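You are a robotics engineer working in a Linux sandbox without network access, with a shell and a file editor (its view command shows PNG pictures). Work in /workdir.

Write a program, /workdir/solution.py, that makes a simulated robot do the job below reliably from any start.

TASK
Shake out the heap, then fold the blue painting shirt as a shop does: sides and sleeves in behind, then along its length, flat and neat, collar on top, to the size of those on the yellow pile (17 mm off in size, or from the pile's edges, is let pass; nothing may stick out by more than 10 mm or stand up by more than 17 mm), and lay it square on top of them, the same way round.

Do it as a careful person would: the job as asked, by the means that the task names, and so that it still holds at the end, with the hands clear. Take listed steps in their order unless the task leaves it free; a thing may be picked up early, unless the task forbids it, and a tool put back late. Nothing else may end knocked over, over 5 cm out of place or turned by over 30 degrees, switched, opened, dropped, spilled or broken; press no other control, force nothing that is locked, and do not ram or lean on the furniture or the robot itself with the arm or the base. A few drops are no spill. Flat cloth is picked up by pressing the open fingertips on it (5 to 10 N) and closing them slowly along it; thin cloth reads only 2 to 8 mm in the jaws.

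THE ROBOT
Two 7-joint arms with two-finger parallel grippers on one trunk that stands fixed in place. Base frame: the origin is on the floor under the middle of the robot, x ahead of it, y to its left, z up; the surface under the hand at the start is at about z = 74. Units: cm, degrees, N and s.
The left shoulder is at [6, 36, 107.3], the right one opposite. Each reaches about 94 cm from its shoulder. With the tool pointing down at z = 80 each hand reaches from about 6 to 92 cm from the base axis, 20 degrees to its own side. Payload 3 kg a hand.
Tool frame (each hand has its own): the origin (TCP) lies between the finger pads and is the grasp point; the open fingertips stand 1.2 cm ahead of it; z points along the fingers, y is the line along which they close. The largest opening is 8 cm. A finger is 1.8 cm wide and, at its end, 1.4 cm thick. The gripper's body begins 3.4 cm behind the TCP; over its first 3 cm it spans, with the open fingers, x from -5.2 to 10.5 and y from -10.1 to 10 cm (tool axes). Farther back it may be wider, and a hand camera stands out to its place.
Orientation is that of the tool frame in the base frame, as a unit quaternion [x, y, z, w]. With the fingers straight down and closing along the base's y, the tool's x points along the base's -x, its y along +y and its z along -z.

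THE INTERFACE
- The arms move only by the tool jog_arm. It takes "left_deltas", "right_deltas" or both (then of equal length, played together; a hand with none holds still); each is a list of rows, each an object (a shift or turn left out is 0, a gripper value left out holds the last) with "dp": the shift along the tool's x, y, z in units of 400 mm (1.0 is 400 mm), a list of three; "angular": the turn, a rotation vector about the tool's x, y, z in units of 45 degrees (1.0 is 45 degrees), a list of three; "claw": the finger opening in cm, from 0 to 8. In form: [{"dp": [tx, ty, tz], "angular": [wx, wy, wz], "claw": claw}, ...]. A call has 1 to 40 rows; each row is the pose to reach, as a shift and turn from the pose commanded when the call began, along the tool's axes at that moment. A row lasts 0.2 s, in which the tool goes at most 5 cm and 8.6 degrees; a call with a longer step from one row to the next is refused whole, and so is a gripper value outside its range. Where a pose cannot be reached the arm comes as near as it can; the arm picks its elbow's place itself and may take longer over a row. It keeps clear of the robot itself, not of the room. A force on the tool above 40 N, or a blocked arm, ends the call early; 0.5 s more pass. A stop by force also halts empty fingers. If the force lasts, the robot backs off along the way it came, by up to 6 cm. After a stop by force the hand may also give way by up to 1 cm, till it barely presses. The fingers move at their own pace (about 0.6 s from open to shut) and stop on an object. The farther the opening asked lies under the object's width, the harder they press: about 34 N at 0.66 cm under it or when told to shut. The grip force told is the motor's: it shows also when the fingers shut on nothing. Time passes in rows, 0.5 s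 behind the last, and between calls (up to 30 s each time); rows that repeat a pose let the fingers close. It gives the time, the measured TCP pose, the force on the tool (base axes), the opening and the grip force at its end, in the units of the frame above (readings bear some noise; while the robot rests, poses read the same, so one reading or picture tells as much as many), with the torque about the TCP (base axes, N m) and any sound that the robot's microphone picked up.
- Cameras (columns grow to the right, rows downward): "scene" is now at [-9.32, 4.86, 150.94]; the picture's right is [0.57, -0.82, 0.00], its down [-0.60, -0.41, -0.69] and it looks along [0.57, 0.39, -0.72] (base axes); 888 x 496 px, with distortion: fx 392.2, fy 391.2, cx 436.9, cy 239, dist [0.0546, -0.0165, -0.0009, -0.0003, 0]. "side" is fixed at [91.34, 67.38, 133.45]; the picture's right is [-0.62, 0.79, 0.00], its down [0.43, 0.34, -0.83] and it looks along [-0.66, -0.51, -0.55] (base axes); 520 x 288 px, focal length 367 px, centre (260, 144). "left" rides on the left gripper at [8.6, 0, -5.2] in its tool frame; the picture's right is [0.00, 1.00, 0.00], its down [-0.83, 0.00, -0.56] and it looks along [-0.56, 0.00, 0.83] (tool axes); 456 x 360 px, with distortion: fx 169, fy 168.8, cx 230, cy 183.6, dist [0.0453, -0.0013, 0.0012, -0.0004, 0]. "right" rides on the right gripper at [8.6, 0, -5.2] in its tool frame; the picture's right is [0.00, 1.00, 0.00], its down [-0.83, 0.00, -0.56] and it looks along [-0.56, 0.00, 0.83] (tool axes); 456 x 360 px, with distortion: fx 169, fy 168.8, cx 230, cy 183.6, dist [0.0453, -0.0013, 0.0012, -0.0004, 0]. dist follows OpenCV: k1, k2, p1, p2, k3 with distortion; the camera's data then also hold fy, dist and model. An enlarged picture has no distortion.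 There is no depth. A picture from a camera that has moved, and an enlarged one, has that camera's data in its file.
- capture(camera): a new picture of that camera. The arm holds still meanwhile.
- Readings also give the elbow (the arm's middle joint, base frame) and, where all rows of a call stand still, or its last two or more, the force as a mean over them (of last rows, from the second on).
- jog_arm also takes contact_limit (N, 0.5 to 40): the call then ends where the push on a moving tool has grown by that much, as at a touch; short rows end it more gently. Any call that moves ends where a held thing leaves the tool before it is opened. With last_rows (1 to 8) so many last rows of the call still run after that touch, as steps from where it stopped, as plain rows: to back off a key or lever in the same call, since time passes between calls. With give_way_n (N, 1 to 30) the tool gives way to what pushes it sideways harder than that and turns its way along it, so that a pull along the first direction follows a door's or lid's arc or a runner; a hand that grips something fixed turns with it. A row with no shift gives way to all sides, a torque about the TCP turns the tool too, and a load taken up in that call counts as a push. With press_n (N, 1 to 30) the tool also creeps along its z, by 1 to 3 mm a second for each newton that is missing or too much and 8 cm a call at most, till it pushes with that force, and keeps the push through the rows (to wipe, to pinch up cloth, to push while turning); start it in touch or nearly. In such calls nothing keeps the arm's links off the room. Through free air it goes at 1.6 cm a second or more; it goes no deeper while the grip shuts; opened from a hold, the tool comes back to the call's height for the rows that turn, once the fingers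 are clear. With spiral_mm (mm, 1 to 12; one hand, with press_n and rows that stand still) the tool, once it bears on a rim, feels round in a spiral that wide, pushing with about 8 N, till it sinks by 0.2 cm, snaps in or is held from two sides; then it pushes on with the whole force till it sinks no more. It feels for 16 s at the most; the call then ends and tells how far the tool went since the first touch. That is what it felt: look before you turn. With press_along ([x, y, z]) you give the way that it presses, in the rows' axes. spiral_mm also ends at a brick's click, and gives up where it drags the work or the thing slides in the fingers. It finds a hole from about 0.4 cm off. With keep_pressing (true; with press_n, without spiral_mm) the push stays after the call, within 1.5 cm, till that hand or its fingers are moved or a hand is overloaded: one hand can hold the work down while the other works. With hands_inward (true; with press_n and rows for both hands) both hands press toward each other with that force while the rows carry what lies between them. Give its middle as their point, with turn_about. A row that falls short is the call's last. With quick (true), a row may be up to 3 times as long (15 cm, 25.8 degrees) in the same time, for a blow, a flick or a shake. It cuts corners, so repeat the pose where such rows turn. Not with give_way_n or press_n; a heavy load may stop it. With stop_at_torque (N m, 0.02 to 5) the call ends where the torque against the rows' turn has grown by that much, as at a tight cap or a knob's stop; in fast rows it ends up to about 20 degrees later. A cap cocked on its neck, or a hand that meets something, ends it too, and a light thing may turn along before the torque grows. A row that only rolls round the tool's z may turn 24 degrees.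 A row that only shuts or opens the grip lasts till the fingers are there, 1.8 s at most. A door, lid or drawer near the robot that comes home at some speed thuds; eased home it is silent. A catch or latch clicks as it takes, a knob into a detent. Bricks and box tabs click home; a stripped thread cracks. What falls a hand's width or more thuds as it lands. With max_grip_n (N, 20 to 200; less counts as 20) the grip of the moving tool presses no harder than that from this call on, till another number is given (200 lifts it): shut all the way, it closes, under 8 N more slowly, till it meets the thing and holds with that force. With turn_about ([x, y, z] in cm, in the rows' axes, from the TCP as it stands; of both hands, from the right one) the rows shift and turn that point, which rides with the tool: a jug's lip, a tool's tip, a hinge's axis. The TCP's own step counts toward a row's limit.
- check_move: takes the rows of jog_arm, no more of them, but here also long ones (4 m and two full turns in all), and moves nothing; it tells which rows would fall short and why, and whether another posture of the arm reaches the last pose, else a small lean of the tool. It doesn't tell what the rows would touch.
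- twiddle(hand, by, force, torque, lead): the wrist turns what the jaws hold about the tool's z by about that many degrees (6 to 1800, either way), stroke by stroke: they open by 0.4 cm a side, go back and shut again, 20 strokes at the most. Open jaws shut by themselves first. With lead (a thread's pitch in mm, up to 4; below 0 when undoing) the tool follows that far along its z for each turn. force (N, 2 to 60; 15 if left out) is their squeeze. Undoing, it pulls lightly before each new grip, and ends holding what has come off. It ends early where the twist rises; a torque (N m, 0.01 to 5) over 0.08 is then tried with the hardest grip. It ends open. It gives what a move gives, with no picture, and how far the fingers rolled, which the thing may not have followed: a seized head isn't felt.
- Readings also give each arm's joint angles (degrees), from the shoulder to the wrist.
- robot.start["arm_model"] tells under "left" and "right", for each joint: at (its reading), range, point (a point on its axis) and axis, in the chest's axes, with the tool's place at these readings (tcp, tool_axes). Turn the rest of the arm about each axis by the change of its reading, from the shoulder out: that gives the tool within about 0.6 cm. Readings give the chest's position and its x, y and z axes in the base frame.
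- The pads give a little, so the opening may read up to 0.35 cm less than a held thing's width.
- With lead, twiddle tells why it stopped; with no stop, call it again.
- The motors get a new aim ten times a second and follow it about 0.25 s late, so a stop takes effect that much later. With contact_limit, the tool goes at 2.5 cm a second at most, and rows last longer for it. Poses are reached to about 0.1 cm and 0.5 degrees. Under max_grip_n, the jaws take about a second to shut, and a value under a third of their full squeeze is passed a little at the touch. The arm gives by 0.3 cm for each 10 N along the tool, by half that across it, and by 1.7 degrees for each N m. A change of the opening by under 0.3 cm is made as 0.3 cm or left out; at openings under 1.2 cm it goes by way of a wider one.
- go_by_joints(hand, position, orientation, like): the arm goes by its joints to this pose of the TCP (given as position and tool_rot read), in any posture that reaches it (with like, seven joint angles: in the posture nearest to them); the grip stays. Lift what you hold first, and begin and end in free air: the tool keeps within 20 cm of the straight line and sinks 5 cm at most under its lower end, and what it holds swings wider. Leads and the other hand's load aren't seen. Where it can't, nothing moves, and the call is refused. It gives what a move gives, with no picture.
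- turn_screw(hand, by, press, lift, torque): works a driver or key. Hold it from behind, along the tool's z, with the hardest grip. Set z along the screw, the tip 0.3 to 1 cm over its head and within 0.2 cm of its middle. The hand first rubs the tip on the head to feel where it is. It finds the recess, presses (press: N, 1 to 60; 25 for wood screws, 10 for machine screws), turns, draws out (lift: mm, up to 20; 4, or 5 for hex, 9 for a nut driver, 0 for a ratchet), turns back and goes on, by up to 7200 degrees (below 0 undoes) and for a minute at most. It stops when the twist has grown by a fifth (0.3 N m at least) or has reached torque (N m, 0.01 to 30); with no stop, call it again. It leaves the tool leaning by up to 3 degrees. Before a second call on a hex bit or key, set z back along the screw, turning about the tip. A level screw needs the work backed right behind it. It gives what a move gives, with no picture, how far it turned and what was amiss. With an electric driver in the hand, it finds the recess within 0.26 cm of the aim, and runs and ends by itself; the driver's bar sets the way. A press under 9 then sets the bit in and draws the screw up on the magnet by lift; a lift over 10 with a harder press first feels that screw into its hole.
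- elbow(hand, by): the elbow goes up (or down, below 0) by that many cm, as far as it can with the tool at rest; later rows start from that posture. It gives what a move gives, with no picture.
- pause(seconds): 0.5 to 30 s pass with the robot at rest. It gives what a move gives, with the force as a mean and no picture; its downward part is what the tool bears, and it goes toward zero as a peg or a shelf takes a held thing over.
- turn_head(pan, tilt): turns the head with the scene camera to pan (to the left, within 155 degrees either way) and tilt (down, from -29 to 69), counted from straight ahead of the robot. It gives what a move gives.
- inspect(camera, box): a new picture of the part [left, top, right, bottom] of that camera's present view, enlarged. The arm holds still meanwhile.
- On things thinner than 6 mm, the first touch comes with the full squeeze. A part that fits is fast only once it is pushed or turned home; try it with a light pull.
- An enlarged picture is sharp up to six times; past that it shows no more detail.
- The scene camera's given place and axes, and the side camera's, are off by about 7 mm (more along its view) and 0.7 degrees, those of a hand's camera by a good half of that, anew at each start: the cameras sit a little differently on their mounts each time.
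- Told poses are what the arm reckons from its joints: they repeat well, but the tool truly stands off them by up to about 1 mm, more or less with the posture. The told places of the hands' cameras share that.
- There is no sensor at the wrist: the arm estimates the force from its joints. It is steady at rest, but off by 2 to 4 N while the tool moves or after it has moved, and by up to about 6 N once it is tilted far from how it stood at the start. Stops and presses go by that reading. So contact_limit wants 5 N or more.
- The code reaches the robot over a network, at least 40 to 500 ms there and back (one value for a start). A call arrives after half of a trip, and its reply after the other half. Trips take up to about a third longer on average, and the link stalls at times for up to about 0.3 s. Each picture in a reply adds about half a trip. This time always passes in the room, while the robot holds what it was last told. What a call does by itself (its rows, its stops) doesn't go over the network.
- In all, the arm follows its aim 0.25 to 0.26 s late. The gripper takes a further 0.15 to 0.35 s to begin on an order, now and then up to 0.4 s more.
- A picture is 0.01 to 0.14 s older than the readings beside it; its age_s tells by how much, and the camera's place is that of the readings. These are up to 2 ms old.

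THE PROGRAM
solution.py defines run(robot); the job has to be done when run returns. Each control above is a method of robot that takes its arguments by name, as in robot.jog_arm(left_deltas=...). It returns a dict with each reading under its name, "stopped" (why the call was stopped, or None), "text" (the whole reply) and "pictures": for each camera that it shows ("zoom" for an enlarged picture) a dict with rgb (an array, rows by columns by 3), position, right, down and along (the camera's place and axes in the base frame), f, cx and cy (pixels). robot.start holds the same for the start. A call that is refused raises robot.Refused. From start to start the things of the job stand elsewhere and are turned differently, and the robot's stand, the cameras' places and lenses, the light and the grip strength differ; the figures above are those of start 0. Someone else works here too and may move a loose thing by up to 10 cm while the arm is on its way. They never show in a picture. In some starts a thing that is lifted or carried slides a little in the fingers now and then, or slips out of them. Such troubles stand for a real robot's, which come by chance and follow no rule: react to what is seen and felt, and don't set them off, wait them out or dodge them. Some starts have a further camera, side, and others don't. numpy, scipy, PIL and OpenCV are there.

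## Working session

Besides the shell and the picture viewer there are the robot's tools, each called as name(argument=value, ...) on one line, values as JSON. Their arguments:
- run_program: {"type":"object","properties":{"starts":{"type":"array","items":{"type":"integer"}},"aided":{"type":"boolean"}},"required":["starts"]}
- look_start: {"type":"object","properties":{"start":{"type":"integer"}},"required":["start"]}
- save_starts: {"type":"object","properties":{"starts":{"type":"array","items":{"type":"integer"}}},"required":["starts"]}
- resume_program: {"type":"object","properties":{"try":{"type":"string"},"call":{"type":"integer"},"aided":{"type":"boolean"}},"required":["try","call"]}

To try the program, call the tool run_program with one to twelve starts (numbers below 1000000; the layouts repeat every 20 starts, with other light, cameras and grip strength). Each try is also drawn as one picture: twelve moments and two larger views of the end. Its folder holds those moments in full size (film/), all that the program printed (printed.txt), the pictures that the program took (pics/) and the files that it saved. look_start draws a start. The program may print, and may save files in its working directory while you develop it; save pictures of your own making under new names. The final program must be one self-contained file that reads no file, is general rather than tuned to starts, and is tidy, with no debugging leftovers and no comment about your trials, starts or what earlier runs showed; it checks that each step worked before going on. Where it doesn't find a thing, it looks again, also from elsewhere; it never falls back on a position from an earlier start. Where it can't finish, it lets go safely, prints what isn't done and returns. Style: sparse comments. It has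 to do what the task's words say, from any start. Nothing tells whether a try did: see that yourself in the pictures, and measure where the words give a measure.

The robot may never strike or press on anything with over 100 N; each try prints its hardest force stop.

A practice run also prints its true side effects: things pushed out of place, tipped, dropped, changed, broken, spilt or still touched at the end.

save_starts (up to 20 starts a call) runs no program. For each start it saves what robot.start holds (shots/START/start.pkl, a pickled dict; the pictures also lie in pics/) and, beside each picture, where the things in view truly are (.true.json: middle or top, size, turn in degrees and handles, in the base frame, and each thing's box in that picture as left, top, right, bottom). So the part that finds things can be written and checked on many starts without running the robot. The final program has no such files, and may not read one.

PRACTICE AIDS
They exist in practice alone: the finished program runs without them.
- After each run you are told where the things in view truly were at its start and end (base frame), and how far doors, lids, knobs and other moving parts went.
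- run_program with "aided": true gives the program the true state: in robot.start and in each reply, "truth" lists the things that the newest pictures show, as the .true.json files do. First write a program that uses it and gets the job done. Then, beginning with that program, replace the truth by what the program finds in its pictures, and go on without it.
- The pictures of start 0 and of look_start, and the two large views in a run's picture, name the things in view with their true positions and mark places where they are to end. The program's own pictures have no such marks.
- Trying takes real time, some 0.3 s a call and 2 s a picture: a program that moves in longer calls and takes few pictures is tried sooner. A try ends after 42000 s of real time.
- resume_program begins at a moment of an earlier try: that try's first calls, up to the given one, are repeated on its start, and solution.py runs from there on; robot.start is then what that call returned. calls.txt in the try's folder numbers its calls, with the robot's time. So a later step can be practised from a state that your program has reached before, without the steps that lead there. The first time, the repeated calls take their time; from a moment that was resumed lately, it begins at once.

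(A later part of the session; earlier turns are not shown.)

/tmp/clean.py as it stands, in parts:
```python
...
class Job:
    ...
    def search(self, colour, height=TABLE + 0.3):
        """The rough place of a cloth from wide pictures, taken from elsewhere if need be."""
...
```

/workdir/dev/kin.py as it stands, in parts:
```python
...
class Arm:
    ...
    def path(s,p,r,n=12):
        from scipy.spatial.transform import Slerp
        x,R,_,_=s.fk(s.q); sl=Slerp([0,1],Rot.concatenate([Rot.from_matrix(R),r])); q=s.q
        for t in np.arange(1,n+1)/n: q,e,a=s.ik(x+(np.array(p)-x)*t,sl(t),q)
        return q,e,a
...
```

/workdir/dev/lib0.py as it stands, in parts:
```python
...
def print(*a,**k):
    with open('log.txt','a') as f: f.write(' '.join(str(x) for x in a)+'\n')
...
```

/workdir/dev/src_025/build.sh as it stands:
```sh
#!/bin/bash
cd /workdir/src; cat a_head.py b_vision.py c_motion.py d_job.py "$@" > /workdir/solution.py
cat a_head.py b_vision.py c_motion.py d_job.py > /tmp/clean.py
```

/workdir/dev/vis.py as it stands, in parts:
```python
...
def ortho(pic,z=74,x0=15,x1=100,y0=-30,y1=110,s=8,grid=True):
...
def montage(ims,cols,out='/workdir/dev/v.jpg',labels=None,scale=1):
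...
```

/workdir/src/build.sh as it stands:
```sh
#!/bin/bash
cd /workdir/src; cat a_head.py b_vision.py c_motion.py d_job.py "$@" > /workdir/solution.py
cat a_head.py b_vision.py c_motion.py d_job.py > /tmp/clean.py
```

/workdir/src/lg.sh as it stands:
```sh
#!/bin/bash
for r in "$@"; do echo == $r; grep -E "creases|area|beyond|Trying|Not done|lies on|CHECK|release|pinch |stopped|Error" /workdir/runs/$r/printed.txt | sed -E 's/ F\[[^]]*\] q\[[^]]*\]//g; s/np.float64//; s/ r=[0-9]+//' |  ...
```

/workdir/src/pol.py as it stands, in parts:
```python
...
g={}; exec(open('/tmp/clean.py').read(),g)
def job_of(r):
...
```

View /workdir/dev/v.jpg

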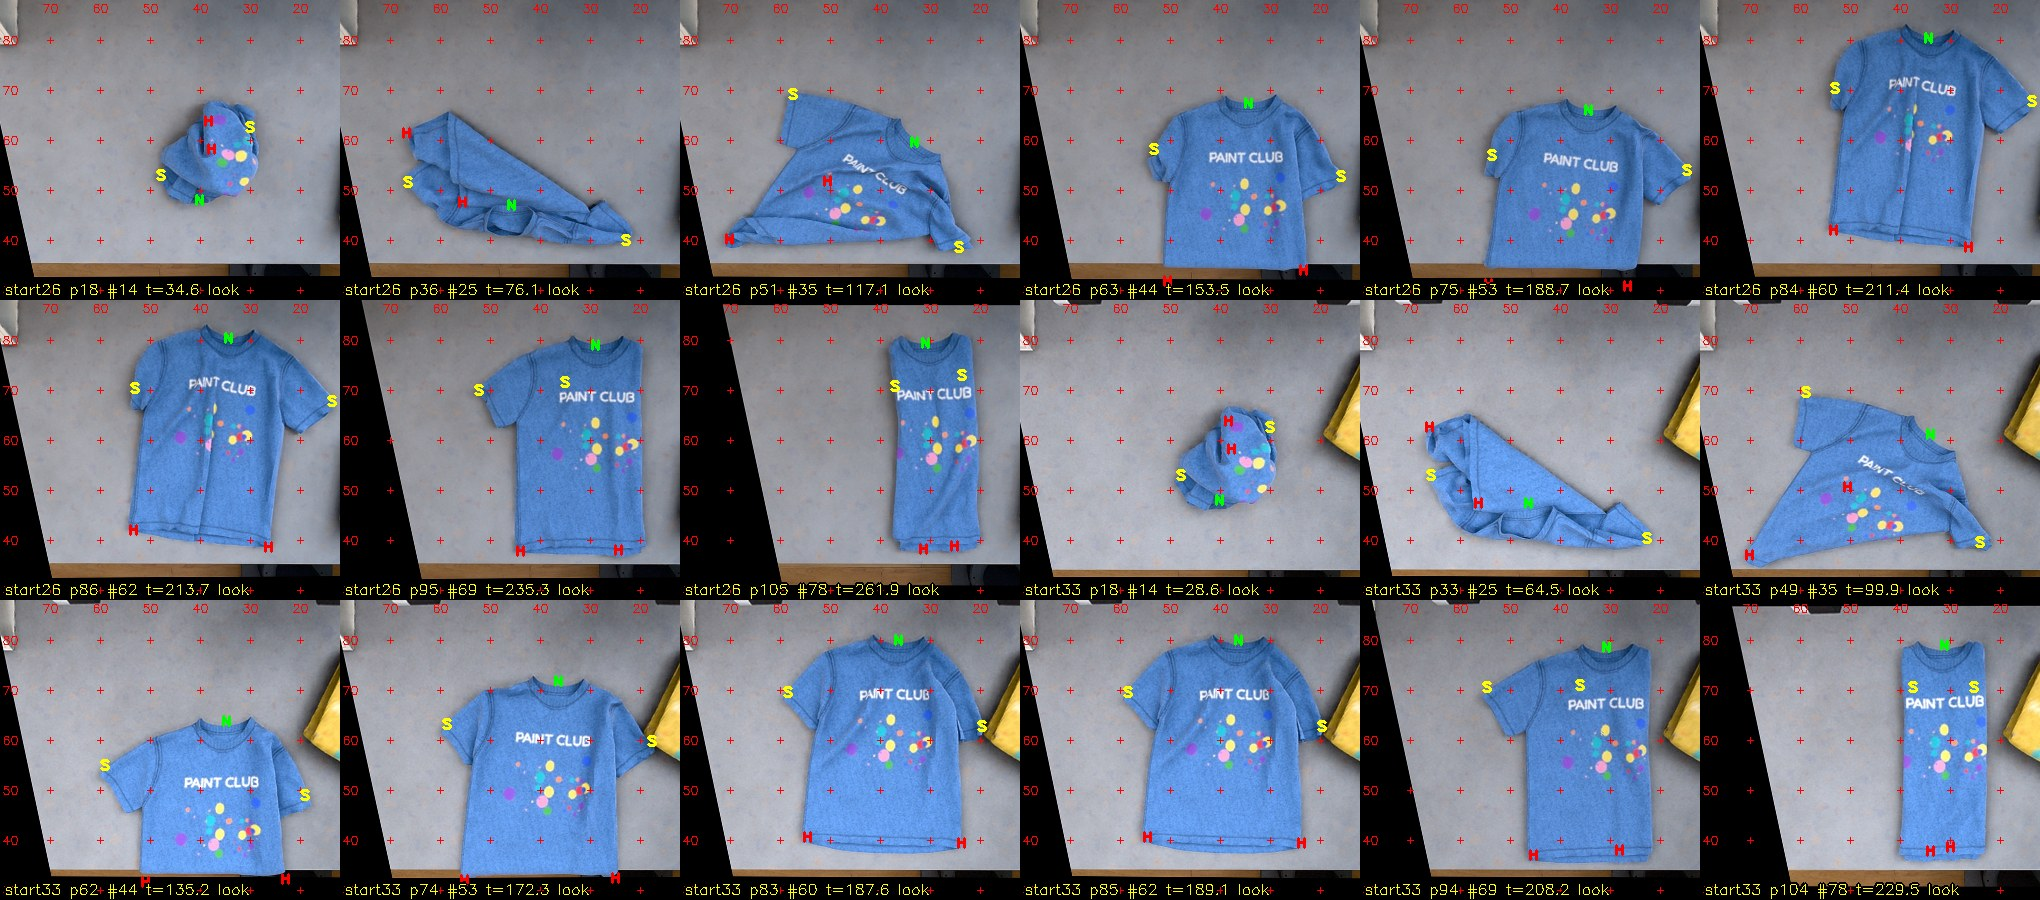

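```bash
cd /workdir/src; python3 seq.py 'inspect.*(see_shirt)' 031_start57 031_start21; ./lg.sh 031_start57 031_start21 | grep -v -E "release"; cat pol.py t9.py; cat mock3.py
```

```text
== 031_start57
#12 t=28.6 survey/see_pile/feel_height | l [62.5,8.7,79.2] w3.00 | r [60.0,-28.0,100.0] w7.99 stopped in row 22 (left hand): the force on the tool changed by as much as w
   area 309 spots 6 collar None loose ((14.1), False, [4.25, 7.75], [47.0, 38.0], -172)
#18 t=50.0 trail/pinch | l [52.6,47.5,75.6] w0.31 | r [60.0,-28.0,100.0] w7.99 
   area 570 spots 8 collar None loose ((29.7), False, [3.5, 8.5], [48.0, 63.0], -206)
#28 t=88.7 spread/pinch | l [52.3,66.8,75.4] w0.29 | r [40.5,21.4,75.6] w0.34 
   area 1003 spots 11 collar 2.5 loose ((2.5), True, [8.5, 8.5], [63.0, 31.0], -44)
#38 t=127.0 lay_by_shoulders/pinch | l [68.0,43.6,75.5] w0.24 | r [54.4,28.0,75.5] w0.29 
   area 910 spots 15 collar 3.0 loose ((3.0), True, [8.5, 8.5], [64.0, 37.0], 0)
#47 t=169.7 lay_by_shoulders/pinch | l [59.1,49.2,75.5] w0.24 | r [57.5,26.1,75.5] w0.41 
   area 984 spots 14 collar 1.6 loose ((1.6), True, [8.5, 8.5], [63.0, 37.0], -8)
   creases 15
#56 t=204.3 tug/pinch | l [60.2,37.6,75.4] w0.31 | r [59.8,-28.1,100.0] w7.97 
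   area 1304 spots 15 collar 1.9 loose ((1.9), True, [8.5, 8.5], [82.0, 38.0], 1)
#63 t=234.2 spread/pinch | l [80.2,43.0,75.4] w0.43 | r [38.6,28.7,75.4] w0.36 
   area 859 spots 1 collar None loose None
#73 t=268.8 trail/pinch | l [61.2,35.6,75.4] w0.24 | r [59.9,-27.9,100.0] w7.99 
   area 650 spots 0 collar 7.0 loose ((7.0), False, [8.5, 8.5], [58.0, 63.0], 21)
#82 t=305.0 spread/pinch | l [47.0,69.5,75.6] w0.36 | r [41.4,23.4,75.5] w0.36 
   area 841 spots 0 collar None loose ((15.5), False, [8.5, 8.5], [52.0, 67.0], 41)
#92 t=345.1 trail/pinch | l [63.0,41.1,75.4] w0.34 | r [59.8,-28.1,100.0] w7.94 
Not done: the shirt could not be laid out.
== 031_start21
#12 t=27.4 survey/see_pile/feel_height | l [68.0,8.6,79.1] w3.02 | r [60.0,-28.0,100.0] w8.01 stopped in row 23 (left hand): the force on the tool changed by as much as w
   area 292 spots 7 collar None loose ((20.1), False, [6.5, 8.5], [62.0, 46.0], 54)
#17 t=45.0 trail/pinch | l [62.4,30.6,75.6] w0.29 | r [60.0,-28.0,100.0] w8.01 
   area 609 spots 12 collar None loose None
#26 t=78.4 spread/pinch | l [52.6,66.4,75.4] w0.34 | r [41.2,22.8,75.7] w0.34 
   area 993 spots 11 collar 2.2 loose ((2.2), True, [8.5, 8.5], [61.0, 31.0], -43)
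#36 t=115.2 lay_by_shoulders/pinch | l [66.4,43.3,75.5] w0.31 | r [53.0,28.0,75.6] w0.39 
   area 949 spots 15 collar 2.0 loose ((2.0), True, [7.5, 8.5], [66.0, 34.0], -1)
#45 t=154.8 lay_by_shoulders/pinch | l [62.3,46.2,75.5] w0.29 | r [60.2,24.0,75.6] w0.29 
   area 936 spots 15 collar 0.6 loose ((0.6), True, [8.5, 8.5], [66.0, 36.0], -6)
   creases 18
#54 t=188.0 tug/pinch | l [63.1,35.7,75.4] w0.31 | r [60.0,-27.8,100.1] w7.98 
   area 1268 spots 14 collar 3.3 loose ((3.3), True, [8.5, 8.5], [81.0, 36.0], -2)
   area 1268 spots 15 collar 3.6 loose ((3.6), True, [8.5, 8.5], [81.0, 36.0], -2)
#63 t=209.0 fold_first_side/fold_behind/pinch | l [77.8,29.5,75.4] w0.42 | r [39.5,33.0,75.5] w0.39 
#70 t=230.8 fold_second_side/fold_behind/pinch | l [77.0,36.5,75.5] w0.34 | r [37.8,35.8,75.6] w0.49 
#79 t=260.2 lay_on_pile/pinch | l [57.9,34.4,75.8] w0.65 | r [57.7,25.2,75.8] w0.73 
   beyond [-0.1  1.   0.1  0.3]
   beyond [-0.1  1.2  0.2  0.1]
   beyond [-0.1  1.5  0.2 -0.2]
The folded shirt lies on the pile.
"""What the policy would do on saved looks: python3 pol.py run[:p,p..] ..."""
from seq import *
import pickle
g={}; exec(open('/tmp/clean.py').read(),g)
def job_of(r):
    k=int(r.split('start')[1])%20
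    class Rb: start=pickle.load(open(f'/workdir/shots/{k}/start.pkl','rb'))
    j=g['Job'](Rb); E=looks(r); pic=lambda n:{k:(np.array(v) if isinstance(v,list) else v) for k,v in P(r,n).items()}
    s=[e for e in E if e[1].endswith('survey/look')]
    turned,straight=pic(s[0][0]),pic(s[1][0])
    heaps=[g['find_cloth'](p,'blue',g['find_table_front'](straight),76) for p in (turned,straight)]
    err=(heaps[0].centre-heaps[1].centre)/2
    j.camera_error=np.linalg.solve(np.array([straight['right'],straight['down']])[:,:2].T,err)
    j.front=g['find_table_front'](j.corrected(straight))
    e=[e for e in E if 'see_pile/look' in e[1]][0]
    j.pile=g['Pile'](g['find_cloth'](j.corrected(pic(e[0])),'yellow',j.front,76.2),78.2)
    return j,E,lambda n:j.corrected(pic(n))
if __name__=='__main__':
    ims=[];lab=[]
    for a in sys.argv[1:]:
        r,*ps=a.split(':'); j,E,pic=job_of(r); last=None
        L=open(f'/workdir/runs/{r}/printed.txt').read().split('\n')
        for e in E:
            if not re.search('inspect.*see_shirt',e[1]) or re.search('fold|measure',e[1]): continue
            if ps and str(e[0]) not in ps[0].split(','): continue
            i=[n for n,l in enumerate(L) if l.startswith('  '+e[4]+' ')][0]
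            prev=[l for l in L[:i] if 'release' in l]; laid=None
            if prev and re.search('spread|diagonal',prev[-1]):
                m=re.findall(r'[lr] (\[\S+\]) w',prev[-1]); l,rr=[np.array(ast.literal_eval(x))[:2] for x in m]; laid=(rr,l,1)
            sh=g['find_cloth'](pic(e[0]),'blue',j.front); c=g['find_collar'](sh,7); pl=j.shoulder_plans(c,4.3)
            tips=list(c.holds(4.3)[:2]) if pl else j.next_tips(sh,c,laid)
            im=draw(r,e); f=lambda p:(int((80-p[1])*5),int((88-p[0])*5))
            for p,n in zip(tips,'RL' if len(tips)==2 else 'L'):
                cv2.circle(im,f(p),6,(255,0,255),2); cv2.putText(im,n,(f(p)[0]+7,f(p)[1]),0,.5,(255,0,255),2)
            if c: cv2.arrowedLine(im,f(c.middle),f(c.middle+5*g['unit'](c.facing)),(0,255,255) if c.face_up else (0,0,0),2)
            ims.append(im); lab.append(f"{r[-7:]} p{e[0]} {'SH' if pl else len(tips)} laid={bool(laid)} {c and round(c.misfit,1)}")
    montage(ims,6,labels=lab)
from pol import *
ims=[];lab=[]
for r in sys.argv[1:]:
    j,E,pic=job_of(r)
    L=open(f'/workdir/runs/{r}/printed.txt').read().split('\n')
    for e in E:
        if not re.search('inspect.*see_shirt',e[1]) or re.search('fold|measure',e[1]): continue
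        i=[n for n,l in enumerate(L) if l.startswith('  '+e[4]+' ')][0]
        prev=[l for l in L[:i] if 'release' in l]
        if not prev or not re.search('shoulders|tug',prev[-1]): continue
        sh=g['find_cloth'](pic(e[0]),'blue',j.front); c=g['find_collar'](sh,16)
        im=draw(r,e,(30,86,10,62),6)
        s='none'
        if c:
            cr=sh.creases(); cr=cr[cr[:,0]>j.front+1]; lo=c.local(cr); k=(np.abs(lo[:,1])<12.5)&(np.linalg.norm(lo,axis=1)>8.5)
            for p in cr[k]: im[int((86-p[0])*6),int((62-p[1])*6)]=(255,0,0)
            s='%.0f f%d'%(k.sum()*.04,j.lies_flat(sh,c))
        ims.append(im); lab.append(f"{r[1:3]}/{r[9:]} p{e[0]} {'tug' if 'tug' in prev[-1] else 'lay'} {s}")
montage(ims,7,labels=lab)
"""Closed-loop mock with my rough cloth model: python3 mock3.py flags seeds...  (v verbose, f stop when flat, p pictures)"""
import sys,os; os.environ['OPENBLAS_NUM_THREADS']='1'; sys.path.insert(0,'/workdir/dev/sur')
from cloth import Cloth
from mock2 import *
from vis import montage
import io,contextlib,traceback
cv2.setNumThreads(1)
class Done(BaseException): pass
def where():
    f,n=sys._getframe(1),[]
    while f:
        if f.f_code.co_filename.endswith('solution.py'): n.append(f.f_code.co_name)
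        f=f.f_back
    return n
class Phys(Mock):
    def __init__(s,seed,verbose=False,miss=.05):
        Mock.__init__(s,seed%20,verbose=verbose); s.rng=r=np.random.default_rng(seed); s.miss=miss; s.c=c=Cloth(bend=r.choice([4000,8000])); s.ims=[]; s.acts=[]
        t=PILES[s.k]; f=t['yaw']+90; c.pile=(np.array(t['centre'][:2]),np.array([U(f),U(f+90)])); I=np.eye(3); a=r.uniform(0,360)
        c.put(np.c_[(c.V+(0,21))@np.array([U(a),U(a+90)])+(58,42),np.full(c.n,125)]); i=r.integers(c.n); c.grab('x',[i],[[0,0,0]],(c.x[i].copy(),I))
        c.go(1.5,{'x':(np.array([58,42,128.]),I)}); c.go(1)
        for z in range(120,78,-6): c.go(.25,{'x':(np.r_[(58,42)+5*U(z*15),z],I)})
        c.drop('x'); c.go(1)
        s.sp=[]
        for p in SPOTS:
            t=np.argmin(np.linalg.norm(c.V[c.T].mean(1)-(p[0],-p[1]),axis=1)); s.sp.append(t)
    def where(s): return where()
    def pose(s,h): x,R,_,_=s.arm[h].fk(s.arm[h].q); return x,R
    def ground(s,p):
        c,ax=s.c.pile; return 78.2 if (np.abs(ax@(p[:2]-c))<(11.4,9.4)).all() else 74
    def jog_arm(s,left_deltas=None,right_deltas=None,quick=False,press_n=None,contact_limit=None,**kw):
        rows={h:r for h,r in (('left',left_deltas),('right',right_deltas)) if r}; c=s.c; wh=where(); tag='/'.join(w for w in wh[::-1] if w not in('run','work','jog','move','stage'))
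        n=len(next(iter(rows.values()))); assert 1<=n<=40 and all(len(r)==n for r in rows.values()),n
        o={h:s.pose(h) for h in rows}; last={h:(np.zeros(3),Rot.identity()) for h in rows}; worst={}; gap=99; stopped=None; f0=dict(c.force); top=0
        if press_n:
            for h in rows:
                x,R=o[h]; low=x[2]-np.abs(R[2])@(.9,s.w[h]/2+1.4,1.2); o[h]=(x+R[:,2]*(low-s.ground(x)-.15)/-R[2,2],R)
        for i in range(n):
            dt=.2
            for h,r in rows.items():
                a=s.arm[h]; dp=np.array(r[i].get('dp',[0,0,0]))*40; dr=Rot.from_rotvec(np.array(r[i].get('angular',[0,0,0]))*np.pi/4); m=3 if quick else 1
                assert np.linalg.norm(dp-last[h][0])<=5*m and np.degrees((last[h][1].inv()*dr).magnitude())<=8.6*m,(h,i,dp,last[h][0])
                if contact_limit: dt=max(dt,np.linalg.norm(dp-last[h][0])/2.5)
                last[h]=(dp,dr); a.q,e,an=a.ik(o[h][0]+o[h][1]@dp,Rot.from_matrix(o[h][1])*dr,it=25)
                if e>.3 or an>1.5: worst[h]=max(worst.get(h,(0,)),(round(float(e),1),round(float(an),1),i,np.degrees(a.q).round().tolist()))
                if 'claw' in r[i]:
                    w=r[i]['claw']; assert 0<=w<=8; s.w[h]=w
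                    if w>1 and h in c.held: c.drop(h)
                    if w==0:
                        x,R=s.pose(h); l=(c.x-x)@R; d=np.hypot(l[:,0],l[:,1]); ids=np.nonzero((d<max(1.35,d.min()+.01))&(d<1.7)&(np.abs(l[:,2])<4))[0]
                        if len(ids) and s.rng.random()>s.miss: c.grab(h,ids,l[ids]*(1,1,0)+(0,0,.7),(x,R)); s.w[h]=.3
                        s.acts.append((h[0],np.round(c.V[ids].mean(0)).astype(int).tolist() if h in c.held else None))
            c.go(dt,{h:s.pose(h) for h in rows if h in c.held}); s.t+=.45 if press_n else dt
            top=max([top]+[np.linalg.norm(f) for f in c.force.values()])
            if i%3==2 or i==n-1: gap=min(gap,s.gap())
            if contact_limit:
                if any(np.linalg.norm(c.force[h]-f0[h])>contact_limit/3 for h in c.held) or any(not c.held and s.pose(h)[0][2]<s.ground(s.pose(h)[0])+1.3 for h in rows): stopped='touch'; break
        c.go(.7); s.t+=.7+bool(press_n)*1.3
        if worst: s.warn.append(f'SHORT {tag} {worst}')
        if gap<0: s.warn.append(f'GAP {tag} {gap:.1f}')
        if top>5: s.warn.append(f'PULL {tag} {top:.1f}')
        st=s.state(); st['stopped']=stopped
        [s.acts.append(w) for w in wh if w in ('trail','spread','lay_by_shoulders','tug','fold_behind','lay_on_pile','nudge') and w not in s.acts[-1:] and press_n is None and c.held and 'release' not in wh]
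        if s.v: print(f'{s.t:6.1f} {tag:45s} n={n} gap={gap:.0f}',np.round(st['left_position'],1),np.round(st['right_position'],1),stopped or '')
        return st
    def shot(s,camera,box=None):
        s.poly=np.array([(0,0),(0,.1),(.1,0)],float); wh=s.where; s.where=lambda:[]; p=Mock.shot(s,camera,box); s.where=wh; c=s.c; im=p['rgb']
        true=dict(p,position=p['position']+(s.err[0]*p['right']+s.err[1]*p['down'])*(camera in s.arm)); uv=(project(true,c.x)*16).astype(np.int32)
        for t in c.T: cv2.fillConvexPoly(im,uv[t],(75,125,195),cv2.LINE_8,4)
        for t in s.sp:
            X=c.x[c.T[t]]
            if np.cross(X[1]-X[0],X[2]-X[0])@(p['position']-X[0])>0: cv2.fillConvexPoly(im,uv[c.T[t]],(230,220,100),cv2.LINE_8,4)
        if {'see_shirt','see_result'}&set(where()):
            s.ims.append((c.top(4),f'{s.t:.0f}')); s.acts.append(f'|{len(s.ims)-1}')
        return p
if __name__=='__main__':
    fl=sys.argv[1]; src=open(os.environ.get('SOL','/tmp/clean.py')).read(); ims=[]; labs=[]; T=[]
    for k in sys.argv[2:]:
        g={}; exec(compile(src,'solution.py','exec'),g); m=Phys(int(k),'v' in fl); out=io.StringIO()
        def face(col):
            c=m.c; k=np.argsort(np.linalg.norm(c.V[c.T].mean(1)-(0,-4),axis=1))[:8]; X=c.x[c.T[k]]
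            return bool(np.cross(X[:,1]-X[:,0],X[:,2]-X[:,0])[:,2].sum()>0 and np.linalg.norm(X.mean((0,1))[:2]-col.middle)<8)
        import functools; cp=functools.cached_property(face); cp.__set_name__(g['Collar'],'face_up'); g['Collar'].face_up=cp
        g['Job'].is_smooth=lambda j,s,c:m.rng.random()<.8
        if 'f' in fl:
            def stop(*a,**k): raise Done
            g['Job'].fold_behind=stop
        with contextlib.redirect_stdout(sys.stdout if 'v' in fl else out):
            try: g['run'](m)
            except Done: print('flat')
            except Exception: print(traceback.format_exc())
        print('== seed',k,'time',round(m.t),' '.join(a if isinstance(a,str) else f'{a[0]}{a[1]}'.replace(' ','') for a in m.acts).replace('|','\n   ' if 'l' in fl else '|')); T.append(round(m.t))
        print('   ',out.getvalue().replace('Trying again, as ','').replace('\n',' / ')[:1500])
        if 'w' in fl: [print('   ',w[:200]) for w in m.warn[:12]]
        for j,(im,t) in enumerate(m.ims[:16]): ims.append(im); labs.append(f'{k}:{j} t={t}')
        sys.stdout.flush()
    print('times',T,'mean',np.mean(T))
    if 'p' in fl: montage(ims[:56],7,labels=labs,out='/workdir/dev/m%s.jpg'%sys.argv[2])
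```

View /workdir/dev/v.jpg

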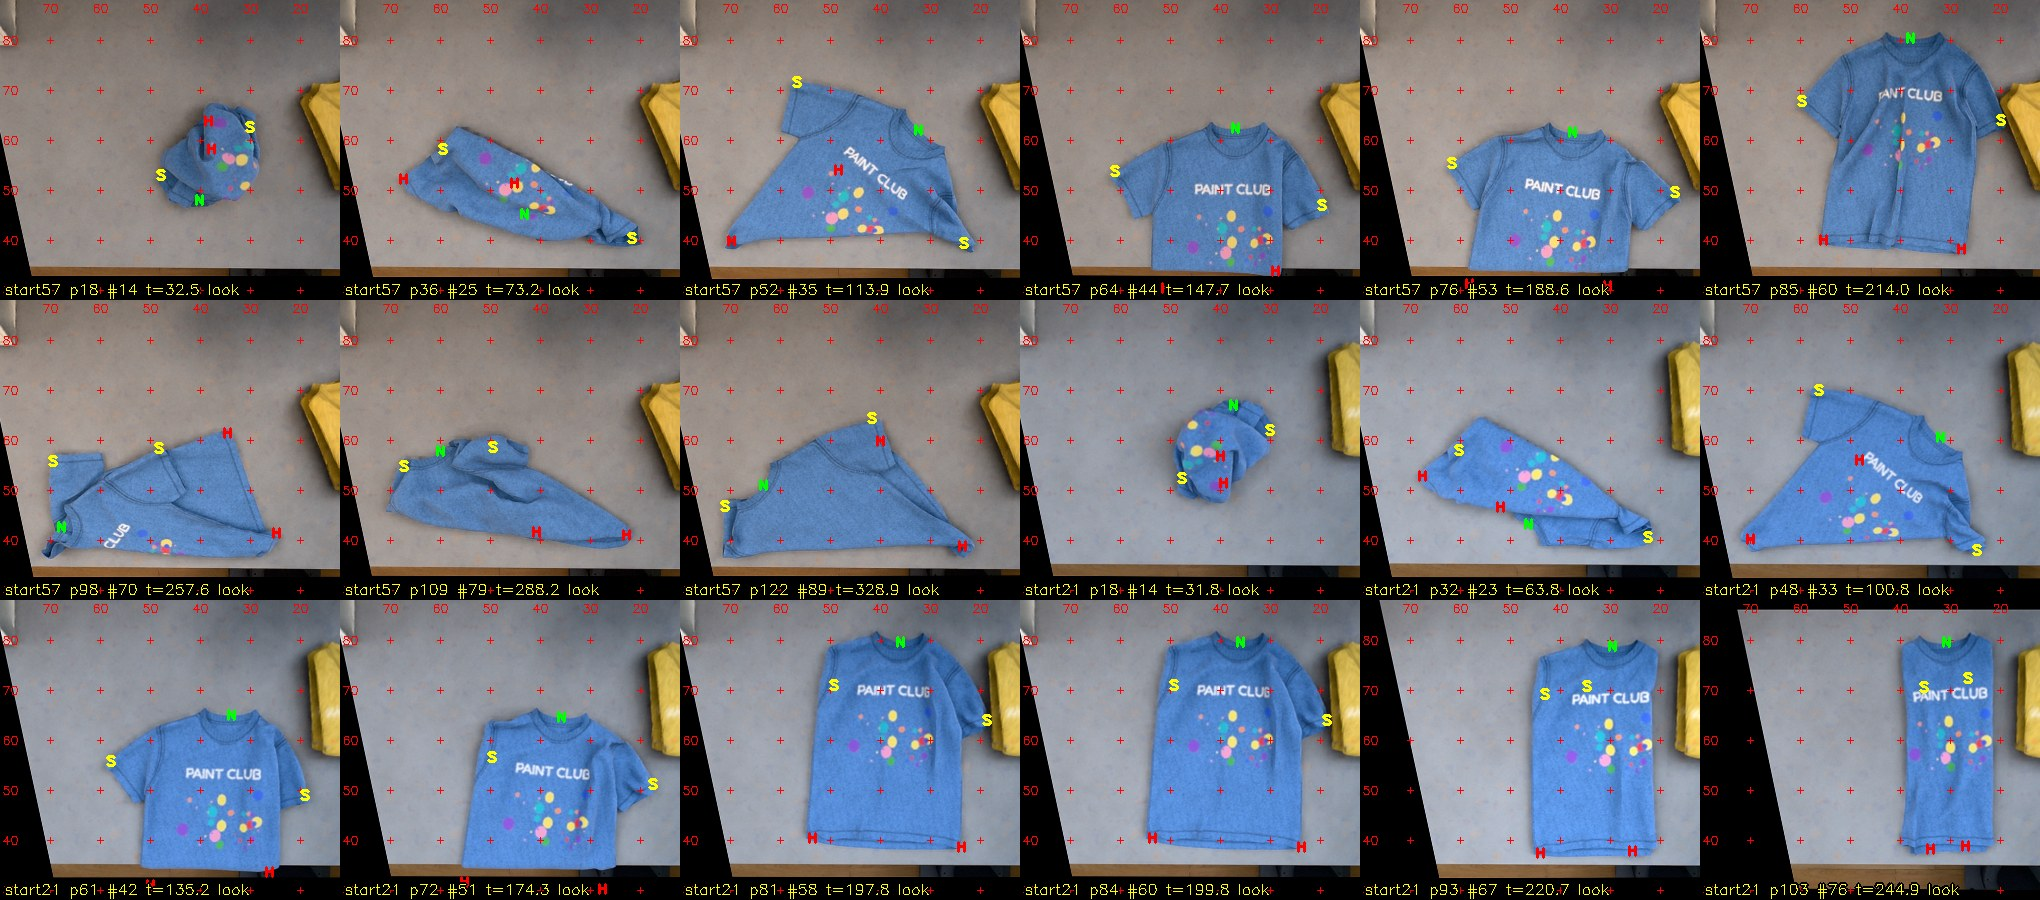

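```bash
cd /workdir/src; cat ed.py; cat > /tmp/t.py <<'E'
import sys; sys.path.insert(0,'/workdir/src')
from pol import *
for r in sys.argv[1:]:
    j,E,pic=job_of(r)
    for e in E:
        if not re.search('inspect.*(see_shirt|see_result)',e[1]): continue
        sh=g['find_cloth'](pic(e[0]),'blue',j.front,79.7 if 'result' in e[1] else 74.3)
        o=sh.outline.astype(np.float32); rect=cv2.minAreaRect(o)[1]; c=g['find_collar'](sh,30)
        s=''
        if 'result' in e[1]:
            p=j.pile; lo=((sh.outline-p.centre)@g['axes_of'](p.facing).T).astype(np.float32); hull=cv2.convexHull(lo)
            side=lo[(np.abs(lo[:,1])>5.5)&(lo[:,0]<p.length/2-3.5)]
            s='step %.2f'%max(cv2.pointPolygonTest(hull,tuple(map(float,q)),True) for q in side)
        elif c and c.misfit<8:
            up,ac=((sh.outline-c.middle)@g['axes_of'](g['heading'](c.middle-sh.centre)).T).T
            w=min(25,c.middle[0]-j.front-2); b=ac[np.abs(up+w)<1]; s='body %.1f sleeves %.1f %.1f'%(np.ptp(b) if len(b) else 0,ac[up>-20].min(),ac[up>-20].max())
        print(r,e[0],e[1][13:30],'rect %.2f'%(sh.mask.sum()*.04/rect[0]/rect[1]),'spots',g['count_spots'](sh.plain),'collar',c and round(c.misfit,1),s)
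E
./build.sh z_dev.py y_all.py; python3 /tmp/t.py 031_start21 031_start26 031_start33 031_start57; python3 pol.py 031_start57:85,98,109,122
```

```text
def sub(f,a,b):
    s=open(f).read(); assert s.count(a)==1,(f,a,s.count(a)); open(f,'w').write(s.replace(a,b))
def between(f,a,b,new):
    s=open(f).read(); i=s.index(a); j=s.index(b,i) if b else len(s); open(f,'w').write(s[:i]+new+s[j:])
031_start21 18 see_shirt/look rect 0.74 spots 7 collar 20.1 
031_start21 32 see_shirt/look rect 0.71 spots 12 collar None 
031_start21 48 see_shirt/look rect 0.61 spots 11 collar 2.2 body 26.5 sleeves -24.1 21.7
031_start21 61 see_shirt/look rect 0.74 spots 15 collar 2.0 body 28.5 sleeves -19.6 21.9
031_start21 72 see_shirt/look rect 0.76 spots 15 collar 0.6 body 30.1 sleeves -20.6 15.7
031_start21 81 see_shirt/look rect 0.83 spots 14 collar 3.3 body 30.1 sleeves -19.3 15.4
031_start21 84 fold_first_side/s rect 0.83 spots 15 collar 3.6 body 30.1 sleeves -19.3 15.5
031_start21 93 fold_second_side/ rect 0.91 spots 13 collar 2.7 body 25.0 sleeves -11.2 14.0
031_start21 103 lay_on_pile/measu rect 0.92 spots 13 collar 3.2 body 17.7 sleeves -9.7 8.9
031_start21 116 square_up/see_res rect 0.88 spots 9 collar 6.7 step 1.60
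031_start21 122 square_up/see_res rect 0.88 spots 9 collar None step 0.44
031_start21 128 square_up/see_res rect 0.88 spots 8 collar None step 1.23
031_start26 18 see_shirt/look rect 0.72 spots 6 collar 15.2 
031_start26 36 see_shirt/look rect 0.65 spots 0 collar 17.3 
031_start26 51 see_shirt/look rect 0.61 spots 11 collar 2.2 body 26.2 sleeves -24.4 21.6
031_start26 63 see_shirt/look rect 0.73 spots 11 collar 2.7 body 28.5 sleeves -20.4 19.1
031_start26 75 see_shirt/look rect 0.75 spots 14 collar 1.2 body 30.1 sleeves -22.4 18.5
031_start26 84 see_shirt/look rect 0.73 spots 11 collar 2.9 body 28.5 sleeves -22.8 17.9
031_start26 86 fold_first_side/s rect 0.73 spots 12 collar 2.8 body 28.5 sleeves -22.8 17.9
031_start26 95 fold_second_side/ rect 0.77 spots 15 collar 2.2 body 26.2 sleeves -13.3 21.4
031_start26 105 lay_on_pile/measu rect 0.87 spots 7 collar 10.8 
031_start26 119 square_up/see_res rect 0.88 spots 7 collar 7.0 step 0.49
031_start26 124 square_up/see_res rect 0.88 spots 9 collar 2.2 step 1.20
031_start33 18 see_shirt/look rect 0.72 spots 6 collar 14.4 
031_start33 33 see_shirt/look rect 0.62 spots 0 collar None 
031_start33 49 see_shirt/look rect 0.59 spots 15 collar 2.4 body 20.1 sleeves -25.1 22.0
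031_start33 62 see_shirt/look rect 0.73 spots 14 collar 2.9 body 29.5 sleeves -20.1 22.7
031_start33 74 see_shirt/look rect 0.72 spots 13 collar 1.6 body 30.5 sleeves -21.2 21.8
031_start33 83 see_shirt/look rect 0.76 spots 14 collar 3.5 body 30.4 sleeves -19.3 21.5
031_start33 85 fold_first_side/s rect 0.76 spots 12 collar 3.2 body 30.4 sleeves -19.3 21.5
031_start33 94 fold_second_side/ rect 0.76 spots 14 collar 3.0 body 26.2 sleeves -13.0 22.4
031_start33 104 lay_on_pile/measu rect 0.91 spots 13 collar 10.2 
031_start33 118 square_up/see_res rect 0.85 spots 7 collar 7.5 step 4.07
031_start33 123 square_up/see_res rect 0.83 spots 6 collar 9.1 step 4.26
031_start33 129 square_up/see_res rect 0.86 spots 8 collar 11.3 step 1.49
031_start57 18 see_shirt/look rect 0.72 spots 6 collar 14.1 
031_start57 36 see_shirt/look rect 0.69 spots 8 collar 29.7 
031_start57 52 see_shirt/look rect 0.59 spots 11 collar 2.5 body 25.8 sleeves -26.1 22.3
031_start57 64 see_shirt/look rect 0.72 spots 15 collar 3.0 body 26.9 sleeves -21.6 22.5
031_start57 76 see_shirt/look rect 0.71 spots 14 collar 1.6 body 31.7 sleeves -23.9 23.1
031_start57 85 see_shirt/look rect 0.71 spots 15 collar 1.9 body 28.4 sleeves -20.1 21.4
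031_start57 98 see_shirt/look rect 0.70 spots 1 collar None 
031_start57 109 see_shirt/look rect 0.65 spots 0 collar 7.0 body 15.1 sleeves -11.4 14.7
031_start57 122 see_shirt/look rect 0.60 spots 0 collar 15.5 
```

View /workdir/dev/v.jpg

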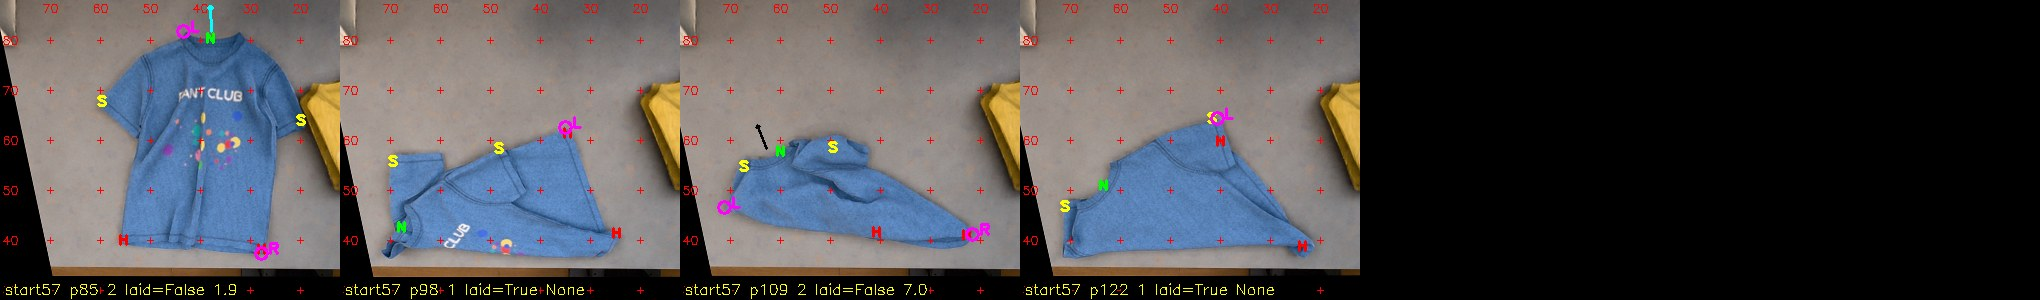

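```bash
cd /workdir/src; cat > /tmp/t2.py <<'E'
import sys; sys.path.insert(0,'/workdir/src')
from pol import *
ims=[];lab=[]
for r in sys.argv[1:]:
    j,E,pic=job_of(r)
    for e in E:
        if not re.search('inspect.*(see_result)',e[1]): continue
        sh=g['find_cloth'](pic(e[0]),'blue',j.front,79.7); c=np.round(sh.centre).astype(int); box=(c[0]-16,c[0]+16,c[1]-16,c[1]+16); s=14
        im=ortho(pic(e[0]),79.7,*box,s=s,grid=False); C=sh.outline
        cv2.polylines(im,[np.c_[(box[3]-C[:,1])*s,(box[1]-C[:,0])*s].astype(np.int32)],True,(255,0,255)); ims.append(im); lab.append(f'{r} {e[0]}')
montage(ims,4,labels=lab)
E
python3 /tmp/t2.py 031_start21 031_start26 031_start33
```

```text
(no output)
```

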